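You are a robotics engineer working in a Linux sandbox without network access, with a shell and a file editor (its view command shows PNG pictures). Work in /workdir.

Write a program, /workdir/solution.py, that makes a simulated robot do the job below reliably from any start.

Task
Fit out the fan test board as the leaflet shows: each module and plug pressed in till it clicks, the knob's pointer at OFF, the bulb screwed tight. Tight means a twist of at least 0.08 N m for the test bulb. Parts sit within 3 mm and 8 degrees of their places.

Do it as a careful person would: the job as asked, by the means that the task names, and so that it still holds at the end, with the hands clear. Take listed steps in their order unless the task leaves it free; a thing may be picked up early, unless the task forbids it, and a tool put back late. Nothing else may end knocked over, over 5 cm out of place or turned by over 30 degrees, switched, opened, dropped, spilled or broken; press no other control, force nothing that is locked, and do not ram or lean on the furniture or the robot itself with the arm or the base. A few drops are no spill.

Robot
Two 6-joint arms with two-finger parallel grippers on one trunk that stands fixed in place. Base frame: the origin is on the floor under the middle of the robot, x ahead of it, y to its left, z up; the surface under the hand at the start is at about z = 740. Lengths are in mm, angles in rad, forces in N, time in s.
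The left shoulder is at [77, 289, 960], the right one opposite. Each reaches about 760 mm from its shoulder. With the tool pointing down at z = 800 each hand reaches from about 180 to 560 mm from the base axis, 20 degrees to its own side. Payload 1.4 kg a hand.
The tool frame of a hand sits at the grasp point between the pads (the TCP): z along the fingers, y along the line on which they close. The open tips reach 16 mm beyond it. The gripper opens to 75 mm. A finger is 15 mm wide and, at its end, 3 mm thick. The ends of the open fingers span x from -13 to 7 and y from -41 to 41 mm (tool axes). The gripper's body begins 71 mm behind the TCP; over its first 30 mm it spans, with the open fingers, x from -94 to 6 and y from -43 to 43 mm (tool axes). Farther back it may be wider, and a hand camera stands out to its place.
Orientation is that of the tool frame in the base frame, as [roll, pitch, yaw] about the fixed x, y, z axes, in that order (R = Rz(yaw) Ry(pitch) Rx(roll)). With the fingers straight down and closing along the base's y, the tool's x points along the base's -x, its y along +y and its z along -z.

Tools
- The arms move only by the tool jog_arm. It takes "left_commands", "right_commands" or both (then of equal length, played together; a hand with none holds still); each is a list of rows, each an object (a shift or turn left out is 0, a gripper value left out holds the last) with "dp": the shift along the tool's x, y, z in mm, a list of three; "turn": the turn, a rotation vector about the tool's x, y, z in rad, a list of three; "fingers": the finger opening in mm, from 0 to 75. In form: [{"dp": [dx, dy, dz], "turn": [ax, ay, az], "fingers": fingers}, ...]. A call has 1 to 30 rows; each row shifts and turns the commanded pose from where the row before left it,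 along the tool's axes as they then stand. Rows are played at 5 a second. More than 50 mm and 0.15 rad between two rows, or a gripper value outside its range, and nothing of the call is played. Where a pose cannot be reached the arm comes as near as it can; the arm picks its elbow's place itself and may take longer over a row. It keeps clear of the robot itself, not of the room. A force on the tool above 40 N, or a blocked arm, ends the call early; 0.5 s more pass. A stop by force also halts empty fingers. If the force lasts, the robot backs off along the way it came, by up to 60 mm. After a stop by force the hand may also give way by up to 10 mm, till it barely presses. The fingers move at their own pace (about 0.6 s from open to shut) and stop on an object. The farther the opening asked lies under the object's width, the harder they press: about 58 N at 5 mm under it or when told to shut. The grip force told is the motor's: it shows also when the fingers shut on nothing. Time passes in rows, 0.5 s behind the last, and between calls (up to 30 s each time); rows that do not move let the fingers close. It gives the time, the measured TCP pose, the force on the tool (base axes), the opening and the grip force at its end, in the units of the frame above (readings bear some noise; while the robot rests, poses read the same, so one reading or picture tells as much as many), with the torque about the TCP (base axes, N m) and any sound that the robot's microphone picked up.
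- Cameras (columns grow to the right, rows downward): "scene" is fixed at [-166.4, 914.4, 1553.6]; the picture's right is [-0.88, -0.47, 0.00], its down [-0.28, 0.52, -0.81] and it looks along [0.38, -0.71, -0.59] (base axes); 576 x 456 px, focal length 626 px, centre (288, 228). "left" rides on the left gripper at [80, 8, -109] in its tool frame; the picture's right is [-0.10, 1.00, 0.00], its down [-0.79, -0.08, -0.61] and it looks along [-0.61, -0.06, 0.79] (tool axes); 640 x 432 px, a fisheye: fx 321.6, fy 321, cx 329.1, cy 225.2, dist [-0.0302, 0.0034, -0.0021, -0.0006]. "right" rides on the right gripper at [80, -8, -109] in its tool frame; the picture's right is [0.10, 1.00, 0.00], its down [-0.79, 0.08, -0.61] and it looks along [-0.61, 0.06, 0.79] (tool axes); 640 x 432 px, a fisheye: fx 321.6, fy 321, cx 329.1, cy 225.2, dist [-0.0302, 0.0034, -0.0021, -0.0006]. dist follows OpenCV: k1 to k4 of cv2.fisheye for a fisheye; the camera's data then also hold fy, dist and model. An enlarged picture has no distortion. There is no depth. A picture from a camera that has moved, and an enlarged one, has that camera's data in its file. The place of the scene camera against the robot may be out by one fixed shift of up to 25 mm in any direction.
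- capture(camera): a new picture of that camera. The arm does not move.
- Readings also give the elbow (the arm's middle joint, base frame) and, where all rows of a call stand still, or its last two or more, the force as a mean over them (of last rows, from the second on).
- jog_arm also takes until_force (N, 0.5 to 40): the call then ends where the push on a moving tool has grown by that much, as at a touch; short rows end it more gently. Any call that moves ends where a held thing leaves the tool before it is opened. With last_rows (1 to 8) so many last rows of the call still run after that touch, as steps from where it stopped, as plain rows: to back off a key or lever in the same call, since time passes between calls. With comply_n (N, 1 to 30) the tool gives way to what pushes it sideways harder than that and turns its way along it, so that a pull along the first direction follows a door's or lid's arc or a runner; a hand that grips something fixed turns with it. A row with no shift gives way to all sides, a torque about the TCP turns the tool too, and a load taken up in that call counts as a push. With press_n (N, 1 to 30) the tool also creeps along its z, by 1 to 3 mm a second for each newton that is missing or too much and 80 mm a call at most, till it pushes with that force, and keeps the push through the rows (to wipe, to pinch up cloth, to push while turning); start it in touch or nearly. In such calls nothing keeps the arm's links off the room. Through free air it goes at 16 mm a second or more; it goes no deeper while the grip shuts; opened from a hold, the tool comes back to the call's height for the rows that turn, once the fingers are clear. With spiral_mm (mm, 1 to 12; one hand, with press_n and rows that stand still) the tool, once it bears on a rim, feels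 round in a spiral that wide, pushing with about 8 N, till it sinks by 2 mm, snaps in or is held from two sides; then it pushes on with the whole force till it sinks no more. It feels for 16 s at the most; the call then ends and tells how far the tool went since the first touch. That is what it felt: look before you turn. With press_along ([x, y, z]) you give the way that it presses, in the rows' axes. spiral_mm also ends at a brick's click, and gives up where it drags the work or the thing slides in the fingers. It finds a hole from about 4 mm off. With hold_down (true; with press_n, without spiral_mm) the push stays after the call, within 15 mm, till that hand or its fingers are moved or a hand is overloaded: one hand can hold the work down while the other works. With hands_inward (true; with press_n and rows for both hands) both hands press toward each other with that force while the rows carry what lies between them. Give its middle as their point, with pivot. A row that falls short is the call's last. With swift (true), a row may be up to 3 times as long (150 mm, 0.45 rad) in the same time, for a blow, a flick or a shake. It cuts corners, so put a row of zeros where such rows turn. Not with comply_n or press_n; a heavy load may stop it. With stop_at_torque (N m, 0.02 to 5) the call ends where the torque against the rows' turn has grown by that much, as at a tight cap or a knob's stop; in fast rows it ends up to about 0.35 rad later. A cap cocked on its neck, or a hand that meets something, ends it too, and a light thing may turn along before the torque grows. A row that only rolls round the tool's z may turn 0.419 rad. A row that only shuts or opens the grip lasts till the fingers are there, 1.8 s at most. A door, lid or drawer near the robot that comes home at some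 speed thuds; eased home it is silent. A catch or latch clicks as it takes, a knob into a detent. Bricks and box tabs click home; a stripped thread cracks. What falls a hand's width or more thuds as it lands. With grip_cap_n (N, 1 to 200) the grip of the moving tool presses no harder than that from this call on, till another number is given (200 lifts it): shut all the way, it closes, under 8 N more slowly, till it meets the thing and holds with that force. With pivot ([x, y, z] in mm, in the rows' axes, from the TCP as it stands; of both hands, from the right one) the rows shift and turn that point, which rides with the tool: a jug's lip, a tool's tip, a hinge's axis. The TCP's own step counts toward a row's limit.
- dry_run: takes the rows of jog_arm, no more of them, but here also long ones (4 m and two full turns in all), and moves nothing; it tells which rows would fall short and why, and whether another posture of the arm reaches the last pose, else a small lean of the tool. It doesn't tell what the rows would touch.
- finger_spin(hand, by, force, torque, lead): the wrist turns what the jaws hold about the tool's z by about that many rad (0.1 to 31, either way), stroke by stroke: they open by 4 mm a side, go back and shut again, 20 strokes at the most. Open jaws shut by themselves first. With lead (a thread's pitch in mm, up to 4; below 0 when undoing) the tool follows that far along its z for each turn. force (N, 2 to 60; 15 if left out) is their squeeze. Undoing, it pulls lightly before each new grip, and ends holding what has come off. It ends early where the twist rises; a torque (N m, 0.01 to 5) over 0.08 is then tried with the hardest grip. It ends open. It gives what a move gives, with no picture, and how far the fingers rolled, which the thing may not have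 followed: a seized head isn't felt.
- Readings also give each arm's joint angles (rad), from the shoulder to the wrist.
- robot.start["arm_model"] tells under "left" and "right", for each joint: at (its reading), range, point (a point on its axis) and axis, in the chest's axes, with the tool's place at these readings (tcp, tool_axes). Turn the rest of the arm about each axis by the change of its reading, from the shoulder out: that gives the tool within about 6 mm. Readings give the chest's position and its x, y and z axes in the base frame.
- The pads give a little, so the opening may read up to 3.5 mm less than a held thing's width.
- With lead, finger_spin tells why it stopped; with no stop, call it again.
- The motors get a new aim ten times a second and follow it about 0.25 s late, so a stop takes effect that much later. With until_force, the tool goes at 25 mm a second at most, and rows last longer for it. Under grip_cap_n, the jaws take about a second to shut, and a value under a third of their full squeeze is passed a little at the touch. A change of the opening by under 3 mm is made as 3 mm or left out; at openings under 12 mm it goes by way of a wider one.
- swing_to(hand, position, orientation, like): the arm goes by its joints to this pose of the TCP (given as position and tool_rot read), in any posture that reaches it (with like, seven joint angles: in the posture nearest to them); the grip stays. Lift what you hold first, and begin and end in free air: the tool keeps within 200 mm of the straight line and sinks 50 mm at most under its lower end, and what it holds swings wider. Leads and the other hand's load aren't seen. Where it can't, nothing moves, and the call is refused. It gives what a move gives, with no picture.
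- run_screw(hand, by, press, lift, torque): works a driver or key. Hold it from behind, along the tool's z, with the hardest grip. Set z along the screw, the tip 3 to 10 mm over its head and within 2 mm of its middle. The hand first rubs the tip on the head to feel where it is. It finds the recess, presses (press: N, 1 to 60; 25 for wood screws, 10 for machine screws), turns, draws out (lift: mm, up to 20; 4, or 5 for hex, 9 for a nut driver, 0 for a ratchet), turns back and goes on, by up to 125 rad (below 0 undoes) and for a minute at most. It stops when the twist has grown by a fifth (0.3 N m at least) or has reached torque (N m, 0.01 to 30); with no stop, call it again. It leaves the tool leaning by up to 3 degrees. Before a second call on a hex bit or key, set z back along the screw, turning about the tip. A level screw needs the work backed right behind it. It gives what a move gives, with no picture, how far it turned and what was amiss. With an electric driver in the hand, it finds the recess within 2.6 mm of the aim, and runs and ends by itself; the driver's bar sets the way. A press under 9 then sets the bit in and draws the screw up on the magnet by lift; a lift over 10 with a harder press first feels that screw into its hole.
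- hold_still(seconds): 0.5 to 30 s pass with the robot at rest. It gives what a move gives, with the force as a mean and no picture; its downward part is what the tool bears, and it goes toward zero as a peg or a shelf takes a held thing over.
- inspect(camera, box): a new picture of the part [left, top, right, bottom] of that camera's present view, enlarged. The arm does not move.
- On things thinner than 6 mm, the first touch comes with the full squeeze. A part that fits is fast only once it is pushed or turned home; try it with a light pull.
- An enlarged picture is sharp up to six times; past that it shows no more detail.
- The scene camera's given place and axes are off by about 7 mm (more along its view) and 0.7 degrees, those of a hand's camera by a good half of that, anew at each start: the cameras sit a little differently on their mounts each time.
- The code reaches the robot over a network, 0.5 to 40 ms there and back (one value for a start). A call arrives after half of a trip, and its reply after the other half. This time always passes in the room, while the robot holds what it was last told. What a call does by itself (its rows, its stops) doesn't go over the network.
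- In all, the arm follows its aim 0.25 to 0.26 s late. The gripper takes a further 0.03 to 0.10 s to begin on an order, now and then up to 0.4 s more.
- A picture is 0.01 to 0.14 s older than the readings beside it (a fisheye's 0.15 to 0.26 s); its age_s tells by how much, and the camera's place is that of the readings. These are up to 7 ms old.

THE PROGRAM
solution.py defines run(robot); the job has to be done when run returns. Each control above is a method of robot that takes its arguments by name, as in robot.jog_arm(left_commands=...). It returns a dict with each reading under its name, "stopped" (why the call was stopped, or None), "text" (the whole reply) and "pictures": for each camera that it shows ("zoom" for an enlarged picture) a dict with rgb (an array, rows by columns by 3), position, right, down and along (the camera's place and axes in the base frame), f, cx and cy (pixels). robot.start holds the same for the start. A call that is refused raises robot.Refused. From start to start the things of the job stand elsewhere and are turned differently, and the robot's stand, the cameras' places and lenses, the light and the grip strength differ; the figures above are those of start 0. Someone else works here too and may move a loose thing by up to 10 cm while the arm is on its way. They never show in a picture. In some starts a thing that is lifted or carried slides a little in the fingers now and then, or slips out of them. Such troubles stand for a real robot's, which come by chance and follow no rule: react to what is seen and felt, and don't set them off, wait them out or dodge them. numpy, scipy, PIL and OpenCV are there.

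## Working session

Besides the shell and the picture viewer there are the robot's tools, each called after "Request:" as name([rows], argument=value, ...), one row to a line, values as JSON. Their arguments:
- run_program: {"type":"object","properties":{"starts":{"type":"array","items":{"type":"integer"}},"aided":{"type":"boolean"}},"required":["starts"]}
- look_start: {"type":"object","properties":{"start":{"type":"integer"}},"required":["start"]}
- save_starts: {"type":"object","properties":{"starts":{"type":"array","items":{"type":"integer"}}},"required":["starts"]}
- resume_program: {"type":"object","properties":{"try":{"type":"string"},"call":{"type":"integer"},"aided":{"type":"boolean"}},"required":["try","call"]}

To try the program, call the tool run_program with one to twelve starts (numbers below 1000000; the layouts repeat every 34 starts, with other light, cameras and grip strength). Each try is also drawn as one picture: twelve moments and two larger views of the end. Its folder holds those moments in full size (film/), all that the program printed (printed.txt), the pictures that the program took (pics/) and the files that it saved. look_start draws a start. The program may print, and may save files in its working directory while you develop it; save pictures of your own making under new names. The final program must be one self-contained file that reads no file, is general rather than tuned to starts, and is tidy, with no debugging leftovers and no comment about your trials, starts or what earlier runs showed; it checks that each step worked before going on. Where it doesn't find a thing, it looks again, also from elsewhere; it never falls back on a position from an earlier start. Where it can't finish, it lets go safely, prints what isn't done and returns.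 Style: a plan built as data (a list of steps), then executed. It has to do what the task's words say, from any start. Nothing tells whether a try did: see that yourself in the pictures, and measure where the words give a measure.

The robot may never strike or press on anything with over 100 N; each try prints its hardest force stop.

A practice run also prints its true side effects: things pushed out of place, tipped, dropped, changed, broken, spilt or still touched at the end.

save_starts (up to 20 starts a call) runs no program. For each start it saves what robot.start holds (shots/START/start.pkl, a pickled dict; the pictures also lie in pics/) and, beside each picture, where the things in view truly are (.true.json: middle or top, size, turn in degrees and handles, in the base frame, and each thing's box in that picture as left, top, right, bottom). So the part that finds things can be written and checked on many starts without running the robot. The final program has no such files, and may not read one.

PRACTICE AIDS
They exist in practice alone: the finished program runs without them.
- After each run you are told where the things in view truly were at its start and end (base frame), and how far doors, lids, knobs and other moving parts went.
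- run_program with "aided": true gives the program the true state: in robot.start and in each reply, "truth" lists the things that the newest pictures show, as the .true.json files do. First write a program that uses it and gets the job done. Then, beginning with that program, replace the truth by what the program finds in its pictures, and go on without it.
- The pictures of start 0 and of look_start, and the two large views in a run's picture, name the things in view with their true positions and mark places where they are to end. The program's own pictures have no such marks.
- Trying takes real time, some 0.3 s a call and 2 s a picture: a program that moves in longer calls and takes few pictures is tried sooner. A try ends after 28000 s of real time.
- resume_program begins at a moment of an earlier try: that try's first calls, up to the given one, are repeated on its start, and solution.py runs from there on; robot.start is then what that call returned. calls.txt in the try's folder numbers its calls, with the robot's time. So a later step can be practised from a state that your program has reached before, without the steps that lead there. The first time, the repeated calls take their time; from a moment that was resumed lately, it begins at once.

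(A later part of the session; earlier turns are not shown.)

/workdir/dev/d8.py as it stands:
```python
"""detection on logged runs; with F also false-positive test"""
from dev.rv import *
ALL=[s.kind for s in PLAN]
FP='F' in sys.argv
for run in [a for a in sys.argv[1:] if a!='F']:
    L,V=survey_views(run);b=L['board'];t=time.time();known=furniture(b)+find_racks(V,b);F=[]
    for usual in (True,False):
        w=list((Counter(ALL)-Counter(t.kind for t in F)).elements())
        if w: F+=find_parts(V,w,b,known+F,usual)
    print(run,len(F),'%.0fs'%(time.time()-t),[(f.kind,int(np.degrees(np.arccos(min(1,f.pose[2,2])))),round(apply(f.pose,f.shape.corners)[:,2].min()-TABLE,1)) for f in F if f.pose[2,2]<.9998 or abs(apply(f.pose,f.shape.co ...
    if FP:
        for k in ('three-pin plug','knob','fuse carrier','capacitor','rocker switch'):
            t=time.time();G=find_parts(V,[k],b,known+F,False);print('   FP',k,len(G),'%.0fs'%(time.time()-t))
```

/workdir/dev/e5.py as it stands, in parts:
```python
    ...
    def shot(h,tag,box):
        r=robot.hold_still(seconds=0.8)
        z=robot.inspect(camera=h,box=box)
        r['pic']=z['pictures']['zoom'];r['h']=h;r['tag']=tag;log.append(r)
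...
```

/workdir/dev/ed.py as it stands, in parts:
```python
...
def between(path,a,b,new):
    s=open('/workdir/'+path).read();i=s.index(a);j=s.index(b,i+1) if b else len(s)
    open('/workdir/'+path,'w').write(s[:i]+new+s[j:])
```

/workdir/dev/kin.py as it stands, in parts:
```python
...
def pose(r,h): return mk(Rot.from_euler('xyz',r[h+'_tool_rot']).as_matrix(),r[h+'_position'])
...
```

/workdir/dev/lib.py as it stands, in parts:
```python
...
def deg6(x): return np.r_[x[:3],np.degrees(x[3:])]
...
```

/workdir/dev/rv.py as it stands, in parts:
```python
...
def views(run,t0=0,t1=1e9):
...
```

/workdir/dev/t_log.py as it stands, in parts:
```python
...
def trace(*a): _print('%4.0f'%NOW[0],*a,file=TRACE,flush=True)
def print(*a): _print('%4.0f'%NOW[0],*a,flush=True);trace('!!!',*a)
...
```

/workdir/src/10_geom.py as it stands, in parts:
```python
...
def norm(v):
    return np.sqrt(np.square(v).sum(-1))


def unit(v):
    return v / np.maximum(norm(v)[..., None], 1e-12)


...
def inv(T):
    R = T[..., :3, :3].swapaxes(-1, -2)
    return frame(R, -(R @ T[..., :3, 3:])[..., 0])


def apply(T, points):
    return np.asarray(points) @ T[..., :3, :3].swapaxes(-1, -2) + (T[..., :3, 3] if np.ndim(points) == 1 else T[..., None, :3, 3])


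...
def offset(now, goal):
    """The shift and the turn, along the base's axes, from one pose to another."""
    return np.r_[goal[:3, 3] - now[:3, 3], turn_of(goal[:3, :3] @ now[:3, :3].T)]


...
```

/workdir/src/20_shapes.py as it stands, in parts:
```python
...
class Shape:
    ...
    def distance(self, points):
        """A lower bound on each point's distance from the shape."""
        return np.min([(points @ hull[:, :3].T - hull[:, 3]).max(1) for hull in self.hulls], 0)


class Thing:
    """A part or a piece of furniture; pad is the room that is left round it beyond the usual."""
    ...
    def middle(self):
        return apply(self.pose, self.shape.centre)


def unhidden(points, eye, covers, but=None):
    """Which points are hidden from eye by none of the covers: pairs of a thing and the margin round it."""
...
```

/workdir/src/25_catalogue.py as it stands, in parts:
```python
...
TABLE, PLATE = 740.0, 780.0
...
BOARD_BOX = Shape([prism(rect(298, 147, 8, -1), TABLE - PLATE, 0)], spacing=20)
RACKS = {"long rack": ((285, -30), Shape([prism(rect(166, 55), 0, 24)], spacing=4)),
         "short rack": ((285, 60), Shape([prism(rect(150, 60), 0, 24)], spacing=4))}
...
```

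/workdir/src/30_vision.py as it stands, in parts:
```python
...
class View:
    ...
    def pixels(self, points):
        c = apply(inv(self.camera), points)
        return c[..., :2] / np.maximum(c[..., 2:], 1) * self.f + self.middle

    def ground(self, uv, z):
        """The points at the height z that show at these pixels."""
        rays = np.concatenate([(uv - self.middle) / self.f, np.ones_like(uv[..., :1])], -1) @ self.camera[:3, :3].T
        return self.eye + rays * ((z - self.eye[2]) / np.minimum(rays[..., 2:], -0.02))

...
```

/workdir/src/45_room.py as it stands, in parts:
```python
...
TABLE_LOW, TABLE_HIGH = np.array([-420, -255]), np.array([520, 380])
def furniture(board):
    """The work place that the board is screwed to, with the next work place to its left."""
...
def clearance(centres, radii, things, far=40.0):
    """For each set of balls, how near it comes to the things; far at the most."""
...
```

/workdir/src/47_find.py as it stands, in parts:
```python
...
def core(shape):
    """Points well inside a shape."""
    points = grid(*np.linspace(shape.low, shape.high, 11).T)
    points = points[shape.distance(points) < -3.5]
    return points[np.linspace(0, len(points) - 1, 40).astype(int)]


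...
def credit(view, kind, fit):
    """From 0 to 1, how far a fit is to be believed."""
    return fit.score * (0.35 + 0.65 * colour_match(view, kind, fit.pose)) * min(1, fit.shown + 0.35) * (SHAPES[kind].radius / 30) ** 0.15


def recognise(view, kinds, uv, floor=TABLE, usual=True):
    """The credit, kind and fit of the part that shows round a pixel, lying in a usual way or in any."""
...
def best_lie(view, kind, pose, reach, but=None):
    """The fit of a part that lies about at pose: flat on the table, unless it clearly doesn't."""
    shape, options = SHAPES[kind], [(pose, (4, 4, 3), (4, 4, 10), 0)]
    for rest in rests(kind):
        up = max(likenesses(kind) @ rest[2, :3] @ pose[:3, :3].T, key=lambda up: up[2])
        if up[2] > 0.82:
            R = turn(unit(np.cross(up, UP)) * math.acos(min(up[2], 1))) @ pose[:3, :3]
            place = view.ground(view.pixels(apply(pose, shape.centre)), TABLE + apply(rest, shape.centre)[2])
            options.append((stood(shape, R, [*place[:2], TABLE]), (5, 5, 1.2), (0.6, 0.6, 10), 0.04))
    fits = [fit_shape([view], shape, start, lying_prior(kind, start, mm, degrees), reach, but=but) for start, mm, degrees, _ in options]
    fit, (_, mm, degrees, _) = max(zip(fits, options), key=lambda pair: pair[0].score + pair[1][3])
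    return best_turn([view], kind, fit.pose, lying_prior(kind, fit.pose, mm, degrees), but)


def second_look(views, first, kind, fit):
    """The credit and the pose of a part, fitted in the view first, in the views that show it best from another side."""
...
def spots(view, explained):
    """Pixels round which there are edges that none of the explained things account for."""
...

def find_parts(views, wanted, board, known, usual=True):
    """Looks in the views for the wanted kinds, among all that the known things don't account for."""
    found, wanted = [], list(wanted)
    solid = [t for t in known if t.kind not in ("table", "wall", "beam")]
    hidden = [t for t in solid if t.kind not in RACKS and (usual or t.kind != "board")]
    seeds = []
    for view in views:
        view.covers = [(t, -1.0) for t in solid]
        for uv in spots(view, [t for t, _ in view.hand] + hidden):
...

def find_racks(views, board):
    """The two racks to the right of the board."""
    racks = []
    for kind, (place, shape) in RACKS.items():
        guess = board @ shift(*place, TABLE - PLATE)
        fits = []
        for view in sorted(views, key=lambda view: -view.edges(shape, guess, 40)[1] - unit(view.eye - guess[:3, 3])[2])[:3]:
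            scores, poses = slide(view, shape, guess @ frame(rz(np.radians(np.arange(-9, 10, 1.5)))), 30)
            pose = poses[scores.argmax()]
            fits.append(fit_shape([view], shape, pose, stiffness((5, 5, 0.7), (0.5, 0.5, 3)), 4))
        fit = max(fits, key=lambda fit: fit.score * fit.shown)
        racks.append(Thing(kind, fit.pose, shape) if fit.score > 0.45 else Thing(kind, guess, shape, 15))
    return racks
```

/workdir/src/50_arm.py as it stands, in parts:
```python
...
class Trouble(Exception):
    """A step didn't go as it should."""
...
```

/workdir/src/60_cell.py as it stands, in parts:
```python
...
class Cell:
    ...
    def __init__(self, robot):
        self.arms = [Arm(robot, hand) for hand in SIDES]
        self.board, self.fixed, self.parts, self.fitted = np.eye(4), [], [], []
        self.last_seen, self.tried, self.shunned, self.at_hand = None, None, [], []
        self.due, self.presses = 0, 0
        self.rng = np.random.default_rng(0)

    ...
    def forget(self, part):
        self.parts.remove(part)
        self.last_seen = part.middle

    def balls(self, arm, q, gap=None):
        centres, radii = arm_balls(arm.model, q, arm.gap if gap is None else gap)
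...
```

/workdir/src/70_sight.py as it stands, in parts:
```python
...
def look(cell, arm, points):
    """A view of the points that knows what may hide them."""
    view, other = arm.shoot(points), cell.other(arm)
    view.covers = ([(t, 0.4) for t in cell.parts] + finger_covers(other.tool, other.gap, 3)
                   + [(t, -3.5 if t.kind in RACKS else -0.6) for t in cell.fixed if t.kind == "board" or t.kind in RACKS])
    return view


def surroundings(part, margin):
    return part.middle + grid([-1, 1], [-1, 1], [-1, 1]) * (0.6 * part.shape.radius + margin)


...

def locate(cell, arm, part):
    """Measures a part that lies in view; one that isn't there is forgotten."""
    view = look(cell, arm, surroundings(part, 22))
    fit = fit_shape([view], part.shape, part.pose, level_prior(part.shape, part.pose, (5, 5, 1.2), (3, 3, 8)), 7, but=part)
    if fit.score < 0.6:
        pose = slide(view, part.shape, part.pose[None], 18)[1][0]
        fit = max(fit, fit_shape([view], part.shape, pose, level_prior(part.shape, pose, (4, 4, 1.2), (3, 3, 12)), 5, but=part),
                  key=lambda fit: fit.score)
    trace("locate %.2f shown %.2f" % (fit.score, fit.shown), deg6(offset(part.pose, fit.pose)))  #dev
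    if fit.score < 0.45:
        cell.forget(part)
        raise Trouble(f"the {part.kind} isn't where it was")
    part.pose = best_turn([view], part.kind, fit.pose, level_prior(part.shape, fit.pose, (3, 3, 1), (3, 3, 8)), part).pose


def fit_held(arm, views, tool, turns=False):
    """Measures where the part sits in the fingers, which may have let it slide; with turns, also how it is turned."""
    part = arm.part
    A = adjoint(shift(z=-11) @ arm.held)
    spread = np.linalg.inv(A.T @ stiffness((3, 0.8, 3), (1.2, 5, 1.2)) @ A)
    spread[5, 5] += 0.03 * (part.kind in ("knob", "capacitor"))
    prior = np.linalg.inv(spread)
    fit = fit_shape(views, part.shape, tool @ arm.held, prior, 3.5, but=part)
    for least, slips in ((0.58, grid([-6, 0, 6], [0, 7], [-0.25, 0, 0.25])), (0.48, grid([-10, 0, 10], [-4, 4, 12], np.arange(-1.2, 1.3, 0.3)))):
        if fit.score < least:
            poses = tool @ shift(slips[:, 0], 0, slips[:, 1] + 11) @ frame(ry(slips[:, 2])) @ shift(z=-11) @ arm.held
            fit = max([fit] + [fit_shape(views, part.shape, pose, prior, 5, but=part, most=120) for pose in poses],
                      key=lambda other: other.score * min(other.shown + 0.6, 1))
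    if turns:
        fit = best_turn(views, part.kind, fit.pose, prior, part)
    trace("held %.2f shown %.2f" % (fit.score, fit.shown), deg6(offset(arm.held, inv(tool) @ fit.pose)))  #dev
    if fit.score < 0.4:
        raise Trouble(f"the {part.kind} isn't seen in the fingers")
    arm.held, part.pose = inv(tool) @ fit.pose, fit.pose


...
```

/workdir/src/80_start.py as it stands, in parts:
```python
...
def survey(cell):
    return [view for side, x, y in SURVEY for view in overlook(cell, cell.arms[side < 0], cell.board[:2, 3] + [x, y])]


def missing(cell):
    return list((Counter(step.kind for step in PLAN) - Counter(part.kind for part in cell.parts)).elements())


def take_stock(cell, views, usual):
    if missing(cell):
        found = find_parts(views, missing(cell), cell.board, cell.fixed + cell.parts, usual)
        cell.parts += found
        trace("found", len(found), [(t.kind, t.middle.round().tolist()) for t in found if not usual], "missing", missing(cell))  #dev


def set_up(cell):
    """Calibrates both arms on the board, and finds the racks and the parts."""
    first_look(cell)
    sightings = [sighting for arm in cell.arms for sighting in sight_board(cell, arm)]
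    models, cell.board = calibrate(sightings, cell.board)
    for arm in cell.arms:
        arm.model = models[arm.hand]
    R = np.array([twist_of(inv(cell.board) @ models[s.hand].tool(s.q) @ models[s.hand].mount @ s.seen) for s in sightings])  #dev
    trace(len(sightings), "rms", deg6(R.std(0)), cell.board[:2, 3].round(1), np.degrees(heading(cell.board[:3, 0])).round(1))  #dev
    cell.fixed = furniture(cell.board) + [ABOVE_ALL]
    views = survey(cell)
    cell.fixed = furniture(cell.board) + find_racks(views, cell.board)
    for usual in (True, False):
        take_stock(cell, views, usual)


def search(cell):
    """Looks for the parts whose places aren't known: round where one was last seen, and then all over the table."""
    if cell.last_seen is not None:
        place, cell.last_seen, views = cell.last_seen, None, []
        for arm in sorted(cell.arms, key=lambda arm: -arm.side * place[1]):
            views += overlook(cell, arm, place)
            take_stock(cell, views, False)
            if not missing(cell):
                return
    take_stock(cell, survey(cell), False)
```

View /workdir/tmp/a.png

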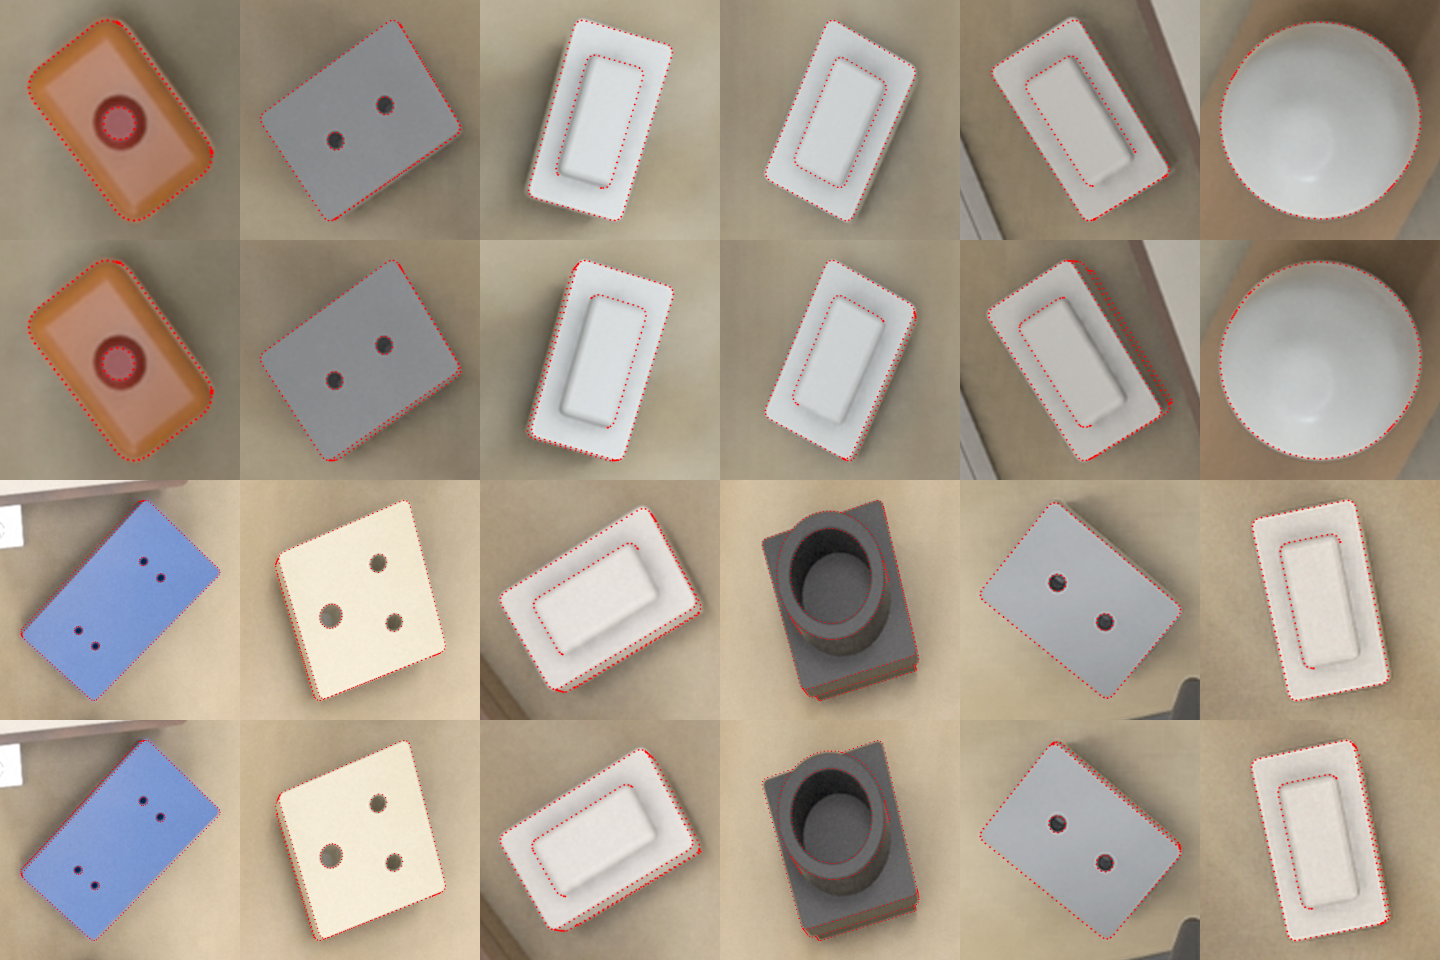

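```bash
cd /workdir && python3 - <<'E'
from dev.ed import *
sub('src/47_find.py','(5, 5, 1.2), (0.6, 0.6, 10), 0.04))','(5, 5, 1.2), (0.6, 0.6, 10), 0.15))')
between('src/70_sight.py','def locate(cell, arm, part):','def fit_held(','''def locate(cell, arm, part):
    """Measures a part that lies in view, even if it has shifted or toppled; one that isn't there is forgotten."""
    view = look(cell, arm, surroundings(part, 22))
    view.covers = [cover for cover in view.covers if cover[0] is not part]
    fit = best_lie(view, part.kind, part.pose, 7)
    for usual in (True, False):
        if fit.score < 0.6:
            floor = max(apply(part.pose, part.shape.corners)[:, 2].min(), TABLE)
            merit, _, other = recognise(view, [part.kind], view.pixels(part.middle), floor, usual)
            trace("  again %.2f: %.2f" % (fit.score, merit))  #dev
            if merit > max(0.5, credit(view, part.kind, fit) + 0.04):
                fit = best_lie(view, part.kind, other.pose, 3)
    trace("locate %.2f shown %.2f" % (fit.score, fit.shown), deg6(offset(part.pose, fit.pose)))  #dev
    if fit.score < 0.45:
        cell.forget(part)
        raise Trouble(f"the {part.kind} isn't where it was")
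    part.pose = fit.pose


''')
E
cat > dev/d10.py <<'E'
"""replay locate on logged hover views"""
from dev.rv import *
for run in sys.argv[1:]:
    L,V=views(run);T=[(float(l.split()[0]),l.strip()) for l in open(f'runs/{run}/trace.txt') if ' locate ' in l];S=[]
    names=[(float(l.split()[0]),l) for l in open(f'runs/{run}/trace.txt') if ' cost ' in l]
    for t,line in T:
        vs=[v for v in V if abs(v.shot['time']-t)<.51 and v.shot['part'] is None]
        if not vs: continue
        v=vs[-1];nm=[l for a,l in names if a<=t][-1];parts=[Thing(n,p) for n,p in v.shot['parts']]
        c=[p for p in parts if ' '+p.kind+' left' in nm or ' '+p.kind+' right' in nm]
        part=min(c,key=lambda p:norm(v.pixels(p.middle)-v.size/2))
        class C: pass
        cell=C();cell.forget=lambda p:None;fixed=furniture(L['board'])+[Thing(n,p,RACKS[n][1]) for n,p in L['racks']]
        v.covers=[(t,.4) for t in parts]+[(t,-3.5 if t.kind in RACKS else -.6) for t in fixed if t.kind=='board' or t.kind in RACKS]
        import dev.lib as B
        B.look=lambda *a:v;out=[];B.trace=lambda *a:out.append(' '.join(map(str,a)));t0=time.time()
        try: B.locate(cell,None,part)
        except Trouble: out.append('GONE')
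        sc=float([o for o in out if o.startswith('locate')][0].split()[1]);S.append(sc)
        tilt=np.degrees(np.arccos(min(1,part.pose[2,2])))
        if sc<.6 or len(out)>1 or 2<tilt<70: print(part.kind,line[:18],'->',' | '.join(out)[:140],'tilt %d'%tilt,'%.1fs'%(time.time()-t0))
    print(run,len(S),np.round(np.percentile(S,[10,50,90]),2))
E
python3 -m dev.d10 028_start{0,2,5,9,12,14} | sed 's/  */ /g' | awk '!/fuse carrier 1[1-5]/ || NR%6==0'
```

```text
fan regulator 672 locate 0.16 sh -> again 0.08: 0.00 | again 0.08: 0.00 | locate 0.08 shown 1.00 [ 0.29 1.6 -1.59 -0.16 0.11 4.12] | GONE tilt 0 0.2s
bulb 729 locate 0.55 sh -> again 0.60: 0.34 | again 0.60: 0.18 | locate 0.60 shown 0.66 [-1.52 -0.51 1.41 0.84 0.83 -7.85] tilt 0 0.4s
fuse carrier 1026 locate 0.54 s -> again 0.41: 0.75 | locate 0.80 shown 1.00 [ -17.61 16.49 9.21 -110.88 54.92 -128.34] tilt 89 0.1s
fuse carrier 1071 locate 0.42 s -> again 0.27: 0.74 | locate 0.80 shown 0.99 [ 23.65 7.14 -5.39 -82.55 59.79 82.52] tilt 89 0.1s
knob 1206 locate 0.57 s -> again 0.56: 0.51 | again 0.56: 0.51 | locate 0.56 shown 1.00 [ 0.28 -1.15 -0.64 -0.03 -0.26 2.37] tilt 0 0.2s
capacitor 1257 locate 0.77 s -> locate 0.77 shown 1.00 [ -0.37 -0.21 0.45 13.05 0.1 112. ] tilt 5 0.1s
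capacitor 1305 locate 0.12 s -> again 0.12: 0.33 | again 0.12: 0.49 | locate 0.12 shown 1.00 [ 1.01 2.55 -0.29 -0.21 0.78 61.28] | GONE tilt 0 0.3s
028_start0 32 [0.6 0.8 0.91]
knob 1030 locate 0.50 s -> again 0.52: 0.47 | again 0.52: 0.48 | locate 0.52 shown 1.00 [-0.45 -0.46 3.06 0.09 -0.92 -3.74] tilt 0 0.2s
neon tester 1244 locate 0.04 s -> again 0.04: 0.00 | again 0.04: 0.00 | locate 0.04 shown 1.00 [-5.13 2.01 1.88 -0.99 1.37 -0.61] | GONE tilt 1 0.1s
three-pin plug 1418 locate 0.19 s -> again 0.09: 0.16 | again 0.09: 0.28 | locate 0.09 shown 0.82 [ 1.86 -0.98 0.4 3.01 2.58 -179.29] | GONE tilt 2 0.7s
three-pin plug 1465 locate 0.15 s -> again 0.12: 0.22 | again 0.12: 0.34 | locate 0.12 shown 0.81 [ -2.95 0.47 11.61 110.47 -125.35 -45.5 ] | GONE tilt 59 0.4s
three-pin plug 1502 locate 0.52 s -> again 0.15: 0.25 | again 0.15: 0.45 | locate 0.15 shown 0.68 [ 3.11 5.6 15.59 -23.68 -25.24 0.01] | GONE tilt 57 0.5s
three-pin plug 1504 locate 0.56 s -> again 0.47: 0.00 | again 0.47: 0.00 | locate 0.47 shown 0.85 [-8.97 8.94 0.73 5.81 2.66 -0.4 ] tilt 49 0.1s
three-pin plug 1506 locate 0.43 s -> again 0.51: 0.21 | again 0.51: 0.53 | locate 0.88 shown 0.72 [-2.99 15.93 -2.64 19.34 3.63 3.24] tilt 29 0.6s
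three-pin plug 1541 locate 0.54 s -> again 0.50: 0.21 | again 0.50: 0.53 | locate 0.90 shown 0.76 [-6.48 23.14 0.73 24.89 9.97 -1.49] tilt 29 0.5s
three-pin plug 1550 locate 0.31 s -> again 0.24: 0.20 | again 0.24: 0.61 | locate 0.78 shown 0.92 [-2.91 19.97 -0.07 22.4 1.46 10.74] tilt 29 0.4s
three-pin plug 1583 locate 0.40 s -> again 0.42: 0.18 | again 0.42: 0.54 | locate 0.89 shown 0.70 [-5.86 22.74 0.64 24.18 9. -1.54] tilt 29 0.5s
three-pin plug 1615 locate 0.37 s -> again 0.42: 0.13 | again 0.42: 0.40 | locate 0.42 shown 0.81 [2.8 1.49 2.05 2.89 2.72 1.32] | GONE tilt 54 0.5s
three-pin plug 1647 locate 0.41 s -> again 0.42: 0.13 | again 0.42: 0.40 | locate 0.42 shown 0.82 [2.46 1.45 2.21 2.03 2.49 0.6 ] | GONE tilt 55 0.5s
three-pin plug 1678 locate 0.34 s -> again 0.21: 0.16 | again 0.21: 0.42 | locate 0.21 shown 0.81 [ 2.54 -2.62 -2.48 3.54 -3.84 -7.28] | GONE tilt 55 0.5s
028_start2 31 [0.15 0.78 0.88]
028_start5 40 [0.72 0.76 0.88]
pilot lamp 430 locate 0.14 sh -> again 0.13: 0.00 | again 0.13: 0.00 | locate 0.13 shown 1.00 [-1.6 -2.47 -0.37 1.17 -4.05 -0.51] | GONE tilt 4 0.1s
028_start9 15 [0.65 0.78 0.87]
bulb holder 164 locate 0.79 sh -> again 0.27: 0.59 | locate 0.80 shown 1.00 [ 8.63 1.55 6.01 0.43 -1.3 -0.06] tilt 0 0.1s
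knob 1248 locate 0.55 s -> again 0.56: 0.49 | again 0.56: 0.50 | locate 0.56 shown 1.00 [-1.09 -1.18 1.14 -0.3 0.1 1.86] tilt 0 0.2s
028_start12 22 [0.69 0.83 0.88]
knob 1314 locate 0.54 s -> again 0.55: 0.35 | again 0.55: 0.35 | locate 0.55 shown 0.73 [1.46 0.84 0.86 1.33 0.39 3.92] tilt 0 0.2s
028_start14 26 [0.68 0.84 0.9 ]
```

```bash
cd /workdir && python3 - <<'E'
from dev.ed import *
sub('src/70_sight.py','''            trace("  again %.2f: %.2f" % (fit.score, merit))  #dev
            if merit > max(0.5, credit(view, part.kind, fit) + 0.04):
''','''            trace("  again %.2f: %.2f %.2f" % (fit.score, merit, other.score if other else 0))  #dev
            if merit > 0.38 and other.score > max(0.62, fit.score + 0.06):
''')
E
python3 -m dev.d10 028_start{0,2,12} | sed 's/  */ /g' | grep -E "plug|capac|holder"; python3 -m dev.d8 F 028_start{2,14} | cut -c1-250
```

```text
capacitor 1257 locate 0.77 s -> locate 0.77 shown 1.00 [ -0.37 -0.21 0.45 13.05 0.1 112. ] tilt 5 0.1s
capacitor 1305 locate 0.12 s -> again 0.12: 0.33 0.34 | again 0.12: 0.49 0.49 | locate 0.12 shown 1.00 [ 1.01 2.55 -0.29 -0.21 0.78 61.28] | GONE tilt 0 0.2s
three-pin plug 1418 locate 0.19 s -> again 0.09: 0.16 0.20 | again 0.09: 0.28 0.36 | locate 0.09 shown 0.82 [ 1.86 -0.98 0.4 3.01 2.58 -179.29] | GONE tilt 2 0.6s
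three-pin plug 1465 locate 0.15 s -> again 0.12: 0.22 0.24 | again 0.12: 0.34 0.37 | locate 0.12 shown 0.81 [ -2.95 0.47 11.61 110.47 -125.35 -45.5 ] | GONE tilt 59 0.4s
three-pin plug 1502 locate 0.52 s -> again 0.15: 0.25 0.29 | again 0.15: 0.45 0.47 | locate 0.15 shown 0.68 [ 3.11 5.6 15.59 -23.68 -25.24 0.01] | GONE tilt 57 0.5s
three-pin plug 1504 locate 0.56 s -> again 0.47: 0.00 0.00 | again 0.47: 0.00 0.00 | locate 0.47 shown 0.85 [-8.97 8.94 0.73 5.81 2.66 -0.4 ] tilt 49 0.1s
three-pin plug 1506 locate 0.43 s -> again 0.51: 0.21 0.30 | again 0.51: 0.53 0.72 | locate 0.88 shown 0.72 [-2.99 15.93 -2.64 19.34 3.63 3.24] tilt 29 0.5s
three-pin plug 1541 locate 0.54 s -> again 0.50: 0.21 0.27 | again 0.50: 0.53 0.68 | locate 0.90 shown 0.76 [-6.48 23.14 0.73 24.89 9.97 -1.49] tilt 29 0.5s
three-pin plug 1550 locate 0.31 s -> again 0.24: 0.20 0.24 | again 0.24: 0.61 0.78 | locate 0.78 shown 0.92 [-2.91 19.97 -0.07 22.4 1.46 10.74] tilt 29 0.4s
three-pin plug 1583 locate 0.40 s -> again 0.42: 0.18 0.19 | again 0.42: 0.54 0.60 | locate 0.42 shown 0.81 [2.89 4.19 2.14 3.65 2.36 2.32] | GONE tilt 55 0.4s
three-pin plug 1615 locate 0.37 s -> again 0.42: 0.13 0.14 | again 0.42: 0.40 0.42 | locate 0.42 shown 0.81 [2.8 1.49 2.05 2.89 2.72 1.32] | GONE tilt 54 0.5s
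three-pin plug 1647 locate 0.41 s -> again 0.42: 0.13 0.14 | again 0.42: 0.40 0.43 | locate 0.42 shown 0.82 [2.46 1.45 2.21 2.03 2.49 0.6 ] | GONE tilt 55 0.5s
three-pin plug 1678 locate 0.34 s -> again 0.21: 0.16 0.17 | again 0.21: 0.42 0.44 | locate 0.21 shown 0.81 [ 2.54 -2.62 -2.48 3.54 -3.84 -7.28] | GONE tilt 55 0.5s
bulb holder 164 locate 0.79 sh -> again 0.27: 0.59 0.81 | locate 0.80 shown 1.00 [ 8.63 1.55 6.01 0.43 -1.3 -0.06] tilt 0 0.1s
  seen capacitor 0.57 0.63 0.59 [ 411. -369.  754.] 0.0
  seen three-pin plug 0.63 0.63 0.53 [ 445. -167.  762.] 0.87
028_start2 18 6s [('capacitor', 89, np.float64(1.0)), ('rocker switch', 1, np.float64(-1.6)), ('rocker switch', 1, np.float64(-1.2)), ('fuse carrier', 89, np.float64(-0.4)), ('rocker switch', 13, np.float64(-4.4)), ('bulb', 0, np.float64(3.2)), ('cap
   FP three-pin plug 0 10s
  seen knob 0.56 0.69 0.13 [178. 288. 797.] -0.27
  seen knob 0.56 0.57 0.28 [160. -72. 757.] -0.3
  seen knob 0.47 0.45 0.37 [399. -11. 814.] 0.09
  seen knob 0.49 0.48 0.13 [400.  17. 811.] 0.19
  seen knob 0.49 0.44 0.15 [399.  18. 813.] 0.16
  seen knob 0.47 0.31 0.02 [162. 125. 751.] 0.0
  seen knob 0.56 0.69 0.13 [178. 288. 797.] -0.27
  seen knob 0.51 0.57 0.41 [173. 148. 791.] -0.33
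   FP knob 1 4s
  seen fuse carrier 0.57 0.52 0.18 [ 378. -133.  816.] 0.91
  seen fuse carrier 0.59 0.52 0.49 [ 716. -211.  758.] 1.0
   FP fuse carrier 1 30s
  seen capacitor 0.46 0.41 0.22 [271.  41. 752.] 0.0
  seen capacitor 0.47 0.50 0.02 [ 739. -312.  752.] 0.32
   FP capacitor 0 7s
  seen rocker switch 0.43 0.43 0.15 [392.  25. 813.] 0.76
  seen rocker switch 0.42 0.41 0.20 [386.  26. 816.] 0.72
  seen rocker switch 0.43 0.41 0.20 [386.  26. 816.] 0.72
  seen rocker switch 0.45 0.45 0.21 [487. 126. 800.] 0.97
  seen rocker switch 0.45 0.43 0.19 [386.  25. 814.] 0.74
  seen rocker switch 0.42 0.34 0.21 [458. -84. 823.] 0.91
  seen rocker switch 0.42 0.47 0.39 [566. -25. 768.] 0.94
  seen rocker switch 0.46 0.31 0.11 [460.  15. 818.] 0.91
  seen rocker switch 0.50 0.34 0.29 [566. -79. 763.] 0.92
  seen rocker switch 0.48 0.42 0.38 [576.  11. 761.] 0.78
  seen rocker switch 0.49 0.29 0.30 [569. -80. 755.] 1.0
  seen rocker switch 0.48 0.48 0.13 [ 557. -126.  765.] -0.73
  seen rocker switch 0.48 0.49 0.14 [ 555. -124.  766.] -0.77
  seen rocker switch 0.44 0.49 0.31 [346.  19. 834.] -0.31
  seen rocker switch 0.44 0.49 0.31 [346.  19. 834.] -0.31
  seen rocker switch 0.43 0.41 0.10 [ 556. -175.  763.] -0.6
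  seen rocker switch 0.50 0.50 0.05 [348.  39. 820.] 0.77
  seen rocker switch 0.51 0.46 0.11 [338. 223. 803.] 0.88
  seen rocker switch 0.45 0.42 0.31 [ 569. -194.  751.] 0.85
   FP rocker switch 0 36s
  seen capacitor 0.54 0.57 0.55 [ 582. -299.  754.] 0.0
  seen knob 0.61 0.60 0.61 [ 444. -228.  749.] 1.0
028_start14 18 5s [('capacitor socket', 1, np.float64(-1.4)), ('neon tester', 3, np.float64(-6.7)), ('capacitor', 89, np.float64(0.4)), ('fuse carrier', 89, np.float64(-1.7)), ('capacitor', 89, np.float64(1.5))]
   FP three-pin plug 0 10s
  seen knob 0.60 0.63 0.12 [318. 274. 770.] -0.27
  seen knob 0.48 0.41 0.18 [304. 102. 750.] -1.0
  seen knob 0.45 0.32 0.35 [321. -34. 753.] 0.02
  seen knob 0.50 0.51 0.40 [309. -34. 764.] 0.24
  seen knob 0.44 0.59 0.12 [323. 149. 772.] -0.27
  seen knob 0.46 0.30 0.13 [315. 110. 749.] -1.0
  seen knob 0.60 0.63 0.12 [318. 274. 770.] -0.27
   FP knob 0 4s
  seen fuse carrier 0.53 0.46 0.23 [647. 108. 757.] 1.0
  seen fuse carrier 0.46 0.47 0.17 [ 577. -302.  781.] 0.96
  seen fuse carrier 0.53 0.46 0.23 [647. 108. 757.] 1.0
  seen fuse carrier 0.45 0.43 0.27 [524. 212. 818.] 0.72
  seen fuse carrier 0.44 0.44 0.19 [649.  36. 756.] 1.0
  seen fuse carrier 0.45 0.50 0.16 [641. -52. 756.] 1.0
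  seen fuse carrier 0.44 0.43 0.26 [512. -50. 793.] 0.93
  seen fuse carrier 0.45 0.39 0.07 [633. -44. 812.] 0.72
  seen fuse carrier 0.46 0.47 0.45 [724. 225. 755.] 0.89
  seen fuse carrier 0.48 0.49 0.20 [525. -24. 811.] 0.97
  seen fuse carrier 0.46 0.45 0.07 [650. -19. 756.] 1.0
  seen fuse carrier 0.42 0.40 0.19 [521. 123. 791.] 0.79
  seen fuse carrier 0.52 0.42 0.18 [539. -59. 757.] 1.0
  seen fuse carrier 0.46 0.34 0.40 [728. -78. 754.] 1.0
  seen fuse carrier 0.45 0.41 0.25 [736. -88. 752.] 0.63
  seen fuse carrier 0.44 0.43 0.27 [730. -69. 762.] 0.87
  seen fuse carrier 0.45 0.31 0.31 [726. -16. 756.] 1.0
  seen fuse carrier 0.43 0.43 0.29 [510. -52. 806.] 0.9
  seen fuse carrier 0.48 0.47 0.08 [723. -65. 778.] 0.64
  seen fuse carrier 0.42 0.41 0.34 [735. 124. 749.] 0.64
  seen fuse carrier 0.50 0.50 0.36 [616.  97. 805.] 0.62
  seen fuse carrier 0.43 0.42 0.30 [509. -30. 815.] 0.84
  seen fuse carrier 0.43 0.34 0.40 [717. 156. 757.] 1.0
  seen fuse carrier 0.43 0.41 0.49 [512. -34. 792.] 0.9
  seen fuse carrier 0.48 0.46 0.23 [721. 172. 760.] 0.8
  seen fuse carrier 0.43 0.39 0.13 [611. 100. 797.] 0.69
   FP fuse carrier 0 25s
   FP capacitor 0 6s
  seen rocker switch 0.53 0.45 0.22 [628. -38. 807.] 0.93
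  seen rocker switch 0.57 0.57 0.34 [731. -75. 758.] 0.87
  seen rocker switch 0.56 0.52 0.34 [731. -84. 759.] 0.86
  seen rocker switch 0.52 0.42 0.03 [883. 395. 752.] 0.14
  seen rocker switch 0.51 0.49 0.15 [540. 106. 825.] 0.6
  seen rocker switch 0.47 0.33 0.17 [620.  76. 815.] 0.96
  seen rocker switch 0.43 0.40 0.13 [621.  26. 816.] 0.95
  seen rocker switch 0.46 0.45 0.05 [546. 219. 820.] -0.13
  seen rocker switch 0.53 0.45 0.22 [628. -38. 807.] 0.93
  seen rocker switch 0.47 0.30 0.07 [516.  50. 755.] 1.0
  seen rocker switch 0.57 0.57 0.34 [731. -75. 758.] 0.87
  seen rocker switch 0.56 0.52 0.34 [731. -84. 759.] 0.86
  seen rocker switch 0.42 0.40 0.10 [736. -75. 764.] -0.64
  seen rocker switch 0.43 0.28 0.20 [717. 300. 764.] 0.67
  seen rocker switch 0.43 0.33 0.21 [730. 114. 757.] -1.0
  seen rocker switch 0.52 0.35 0.37 [728.  83. 755.] 1.0
  seen rocker switch 0.46 0.37 0.33 [514.  13. 820.] -0.23
  seen rocker switch 0.46 0.31 0.20 [536. 110. 806.] 0.99
  seen rocker switch 0.45 0.45 0.21 [720. 125. 765.] 0.62
  seen rocker switch 0.42 0.37 0.29 [586. 244. 756.] -0.87
  seen rocker switch 0.52 0.42 0.03 [883. 395. 752.] 0.14
  seen rocker switch 0.45 0.45 0.18 [725. -38. 764.] 0.53
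   FP rocker switch 0 30s
```

```bash
cd /workdir && python3 - <<'E'
from dev.ed import *
between('src/47_find.py','def find_parts(','def find_racks','''def seeds(views, board, explained):
    """Views with pixels round which a part may show; those that are seen most squarely come first."""
    found = []
    for view in views:
        for uv in spots(view, [t for t, _ in view.hand] + explained):
            place = view.ground(uv, TABLE + 15)
            on_table = apply(inv(board), place)[:2]
            if (on_table > TABLE_LOW - 25).all() and (on_table < TABLE_HIGH + 10).all():
                found.append((unit(view.eye - place)[2] * min(1, np.minimum(uv, view.size - uv).min() / 70), view, uv))
    return [seed[1:] for seed in sorted(found, key=lambda seed: -seed[0])]


def find_parts(views, wanted, board, known, usual, least, ghosts=()):
    """Looks in the views for the wanted kinds, among all that the known things don't account for. Ghosts are places that have misled before."""
    def judge(view, uv):
        floors = [TABLE] + [PLATE + 8] * int(not usual and BOARD_BOX.distance(apply(inv(board), view.ground(uv[None], PLATE)))[0] < 25)
        merit, kind, fit = max((recognise(view, sorted(set(wanted)), uv, floor, usual) for floor in floors), key=lambda entry: entry[0])
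        if merit < 0.42:
            return 0, None
        support, pose = (merit, fit.pose) if usual and merit > 0.62 else second_look(views, view, kind, fit)
        fit = best_lie(view, kind, pose, 3)
        part = Thing(kind, fit.pose)
        free = clearance(apply(part.pose, core(part.shape)), 0, [t for t in known + found if t.kind not in (*RACKS, "beam")]) > -3
        borne = clearance(apply(part.pose, part.shape.corners), 0, [t for t in known + found if t.kind != "beam"]) < 9
        merit = (credit(view, kind, fit) + support) / 2 - 0.06 * sum(norm(part.middle - ghost) < 20 for ghost in ghosts)
        trace("  seen", kind, "%.2f %.2f" % (merit, support), part.middle.round(), fit.pose[2, 2].round(2), free, borne) if 0.45 < merit < 0.62 or merit > 0.45 and not (free and borne) else 0  #dev
        return merit * free * borne, part

    found, wanted, results = [], list(wanted), {}
    solid = [t for t in known if t.kind not in ("table", "wall", "beam")]
    for view in views:
        view.covers = [(t, -1.0) for t in solid]
    places = seeds(views, board, [t for t in solid if t.kind not in RACKS and (usual or t.kind != "board")])
    for enough in np.arange(0.62, least - 0.001, -0.04):
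        for n, (view, uv) in enumerate(places):
            if wanted and unhidden(view.ground(uv[None], TABLE), view.eye, [(t, 3) for t in found])[0]:
                if n not in results or results[n][0] > enough or results[n][1] and results[n][1].kind not in wanted:
                    results[n] = judge(view, uv)
                if results[n][0] > enough:
                    found.append(results[n][1])
                    wanted.remove(found[-1].kind)
                    for other in views:
                        other.covers.append((found[-1], 0.5))
    return found


''')
between('src/80_start.py','def take_stock(','def set_up','''def take_stock(cell, views, least):
    """Adds the missing parts that show in the views with at least so much credit: first as they usually lie, then in any way."""
    for usual in (True, False):
        if missing(cell):
            found = find_parts(views, missing(cell), cell.board, cell.fixed + cell.parts, usual, max(least, 0.54 * usual), cell.ghosts)
            cell.parts += found
            trace("found", len(found), [(t.kind, t.middle.round().tolist()) for t in found if len(found) < 5], "missing", missing(cell))  #dev


''')
sub('src/80_start.py','''    for usual in (True, False):
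        take_stock(cell, views, usual)
''','''    take_stock(cell, views, 0.5)
''')
sub('src/80_start.py','''            take_stock(cell, views, False)
''','''            take_stock(cell, views, 0.54)
''')
sub('src/80_start.py','take_stock(cell, survey(cell), False)','take_stock(cell, survey(cell), 0.46)')
sub('src/60_cell.py','''        self.last_seen, self.tried, self.shunned, self.at_hand = None, None, [], []
''','''        self.last_seen, self.tried, self.shunned, self.at_hand, self.ghosts = None, None, [], [], []
''')
sub('src/60_cell.py','''        self.last_seen = part.middle
''','''        self.last_seen = part.middle
        self.ghosts.append(part.middle)
''')
sub('dev/d8.py','known+F,usual)','known+F,usual,.54 if usual else .5)')
sub('dev/d8.py','known+F,False)','known+F,False,.46)')
E
python3 -m dev.d8 F 028_start{2,14} | cut -c1-150;  python3 -m dev.d8 028_start{0,5,9,12} | cut -c1-150
```

```text
  seen capacitor 0.61 0.59 [ 411. -369.  754.] 0.0 True True
  seen capacitor 0.62 0.60 [ 411. -369.  754.] 0.01 True True
  seen capacitor 0.59 0.59 [ 412. -368.  752.] -0.0 True True
  seen capacitor 0.59 0.59 [ 411. -369.  753.] 0.02 True True
  seen capacitor 0.61 0.59 [ 411. -369.  754.] 0.0 True True
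  seen three-pin plug 0.58 0.53 [ 445. -167.  762.] 0.87 True True
  seen three-pin plug 0.58 0.63 [ 445. -168.  757.] 0.86 True True
  seen three-pin plug 0.58 0.53 [ 445. -167.  762.] 0.87 True True
028_start2 18 17s [('capacitor', 89, np.float64(1.0)), ('rocker switch', 1, np.float64(-1.6)), ('rocker switch', 1, np.float64(-1.2)), ('fuse carrier'
   FP three-pin plug 0 10s
  seen knob 0.49 0.41 [173. 148. 791.] -0.33 True False
   FP knob 0 4s
  seen fuse carrier 0.51 0.36 [294. 112. 752.] 0.89 False True
  seen fuse carrier 0.47 0.53 [ 584. -205.  772.] 0.72 True True
  seen fuse carrier 0.67 0.61 [ 583. -290.  748.] 0.87 False True
  seen fuse carrier 0.80 0.81 [ 580. -288.  749.] 0.0 False True
  seen fuse carrier 0.46 0.40 [359. 142. 771.] 0.96 False True
  seen fuse carrier 0.45 0.47 [ 486. -115.  757.] 1.0 False True
  seen fuse carrier 0.52 0.54 [482. 151. 757.] 1.0 False True
  seen fuse carrier 0.54 0.53 [ 486. -124.  757.] 1.0 False True
  seen fuse carrier 0.52 0.49 [ 486. -124.  757.] 1.0 False True
  seen fuse carrier 0.52 0.49 [ 486. -124.  757.] 1.0 False True
  seen fuse carrier 0.50 0.49 [ 716. -211.  758.] 1.0 True True
  seen fuse carrier 0.53 0.48 [ 751. -216.  758.] 0.78 True True
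  seen fuse carrier 0.45 0.40 [ 362. -131.  757.] 1.0 False True
  seen fuse carrier 0.52 0.49 [491.  19. 761.] 0.75 False True
  seen fuse carrier 0.45 0.33 [ 496. -104.  756.] 0.86 False True
  seen fuse carrier 0.62 0.64 [493. 141. 763.] 0.96 False True
  seen fuse carrier 0.53 0.51 [493. 146. 764.] 0.64 False True
  seen fuse carrier 0.45 0.38 [ 495. -109.  758.] 0.5 False True
  seen fuse carrier 0.48 0.45 [ 579. -205.  765.] 0.63 True True
  seen fuse carrier 0.50 0.49 [ 716. -211.  758.] 1.0 True True
   FP fuse carrier 1 34s
  seen capacitor 0.64 0.70 [ 264. -165.  753.] 0.01 False True
  seen capacitor 0.66 0.73 [ 264. -165.  753.] 0.01 False True
   FP capacitor 0 8s
  seen rocker switch 0.66 0.60 [267.  40. 754.] 1.0 False True
  seen rocker switch 0.75 0.78 [267.  40. 754.] 1.0 False True
  seen rocker switch 0.54 0.64 [269.  39. 756.] 1.0 False True
  seen rocker switch 0.66 0.70 [266.  41. 755.] 1.0 False True
  seen rocker switch 0.58 0.48 [490. 137. 762.] 0.97 False True
  seen rocker switch 0.61 0.57 [ 256. -174.  731.] 0.99 False True
  seen rocker switch 0.60 0.55 [ 256. -174.  731.] 0.99 False True
   FP rocker switch 0 38s
  seen capacitor 0.56 0.55 [ 582. -299.  754.] 0.0 True True
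  seen bulb holder 0.47 0.44 [569. 363. 763.] 1.0 True True
  seen knob 0.60 0.61 [ 444. -228.  749.] 1.0 True True
  seen capacitor 0.53 0.56 [ 582. -297.  753.] -0.0 True True
  seen bulb 0.60 0.64 [ 792. -166.  778.] 1.0 True True
  seen capacitor 0.56 0.55 [ 583. -299.  752.] 0.0 True True
  seen knob 0.61 0.61 [ 444. -228.  750.] 1.0 True True
  seen knob 0.60 0.61 [ 444. -228.  749.] 1.0 True True
  seen capacitor 0.56 0.55 [ 582. -299.  754.] 0.0 True True
028_start14 18 7s [('capacitor socket', 1, np.float64(-1.4)), ('neon tester', 3, np.float64(-6.7)), ('capacitor', 89, np.float64(0.4)), ('fuse carrier
   FP three-pin plug 0 10s
  seen knob 0.56 0.56 [ 444. -228.  750.] -1.0 False True
  seen knob 0.45 0.40 [309. -34. 764.] 0.24 True False
   FP knob 0 4s
  seen fuse carrier 0.68 0.63 [420. 404. 756.] 0.89 False True
  seen fuse carrier 0.61 0.50 [432. 407. 752.] 0.96 False True
  seen fuse carrier 0.46 0.45 [724. 225. 755.] 0.89 True True
  seen fuse carrier 0.64 0.58 [ 506. -221.  751.] 0.91 False True
  seen fuse carrier 0.45 0.45 [648. 100. 759.] 0.79 False True
  seen fuse carrier 0.46 0.45 [724. 225. 755.] 0.89 True True
   FP fuse carrier 1 27s
  seen capacitor 0.58 0.58 [ 582. -299.  753.] 0.0 False True
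  seen capacitor 0.51 0.54 [ 431. -198.  752.] 0.0 False True
   FP capacitor 0 6s
  seen rocker switch 0.47 0.36 [ 577. -300.  739.] 1.0 False True
  seen rocker switch 0.77 0.77 [431. -76. 754.] 1.0 False True
  seen rocker switch 0.46 0.36 [444.  97. 753.] 1.0 False True
  seen rocker switch 0.48 0.53 [441.  97. 756.] 1.0 False True
  seen rocker switch 0.78 0.74 [448.   5. 755.] 1.0 False True
  seen rocker switch 0.76 0.80 [447.   5. 755.] 1.0 False True
  seen rocker switch 0.45 0.34 [731. -75. 758.] 0.87 True True
   FP rocker switch 0 31s
  seen knob 0.54 0.57 [385. -48. 749.] 1.0 True True
  seen knob 0.60 0.58 [385. -48. 750.] 1.0 True True
  seen knob 0.55 0.55 [385. -48. 749.] 1.0 True True
  seen knob 0.54 0.55 [385. -48. 749.] 1.0 True True
  seen knob 0.59 0.62 [385. -49. 749.] 1.0 True True
  seen knob 0.60 0.58 [385. -48. 750.] 1.0 True True
028_start0 18 4s [('three-pin socket', 1, np.float64(-0.6)), ('capacitor socket', 7, np.float64(-3.2)), ('fuse carrier', 89, np.float64(-1.6)), ('pilo
  seen bulb holder 0.48 0.48 [583. 364. 762.] 1.0 True True
  seen rocker switch 0.49 0.43 [512. 207. 756.] 1.0 False True
  seen knob 0.54 0.48 [ 254. -332.  748.] 1.0 True True
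  seen capacitor socket 0.48 0.45 [485. 318. 755.] 1.0 True True
  seen knob 0.52 0.48 [ 255. -332.  750.] -1.0 True True
  seen knob 0.50 0.45 [194. 211. 752.] 0.01 True True
  seen knob 0.56 0.50 [198.  61. 753.] -0.29 True True
  seen knob 0.60 0.55 [198. 208. 757.] -0.29 True True
  seen knob 0.54 0.56 [572. 377. 752.] -0.0 False True
  seen knob 0.54 0.49 [200.  66. 765.] 0.2 True False
  seen knob 0.60 0.55 [198. 208. 757.] -0.29 True True
028_start5 18 9s [('capacitor', 89, np.float64(-0.4)), ('three-pin socket', 1, np.float64(-1.4)), ('pilot lamp', 1, np.float64(-1.5)), ('fuse carrier'
  seen capacitor 0.58 0.56 [ 495. -261.  753.] 0.01 True True
  seen neon tester 0.49 0.47 [ 559. -139.  749.] 0.99 True True
  seen neon tester 0.49 0.47 [ 559. -139.  749.] 0.99 True True
  seen capacitor 0.61 0.65 [ 395. -262.  752.] 0.01 True True
  seen bulb holder 0.48 0.50 [565. 298. 763.] 1.0 True True
  seen neon tester 0.45 0.45 [ 555. -132.  760.] 1.0 True True
  seen capacitor 0.60 0.60 [ 494. -261.  753.] 0.0 True True
  seen capacitor 0.60 0.60 [ 494. -261.  753.] 0.0 True True
  seen capacitor 0.60 0.60 [ 494. -261.  753.] 0.0 True True
028_start9 18 5s [('fuse carrier', 90, np.float64(-1.2)), ('rocker switch', 13, np.float64(-4.5)), ('capacitor', 89, np.float64(1.2)), ('capacitor', 8
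  seen capacitor 0.59 0.60 [ 402. -209.  752.] -0.01 True True
  seen capacitor 0.59 0.61 [ 402. -209.  752.] -0.01 True True
  seen capacitor 0.60 0.64 [ 305. -176.  753.] 0.01 True True
  seen capacitor 0.61 0.62 [ 402. -209.  753.] 0.01 True True
  seen capacitor 0.62 0.63 [ 399. -208.  753.] -0.0 True True
  seen capacitor 0.60 0.64 [ 305. -176.  753.] 0.01 True True
  seen capacitor 0.62 0.64 [ 306. -176.  753.] 0.01 True True
  seen capacitor 0.62 0.63 [ 399. -208.  753.] -0.0 True True
  seen capacitor 0.60 0.60 [ 402. -209.  753.] 0.01 True True
  seen capacitor 0.62 0.64 [ 306. -176.  753.] 0.01 True True
028_start12 18 6s [('fuse carrier', 89, np.float64(-0.5)), ('capacitor socket', 2, np.float64(-1.9)), ('three-pin socket', 1, np.float64(-3.9)), ('bul
```

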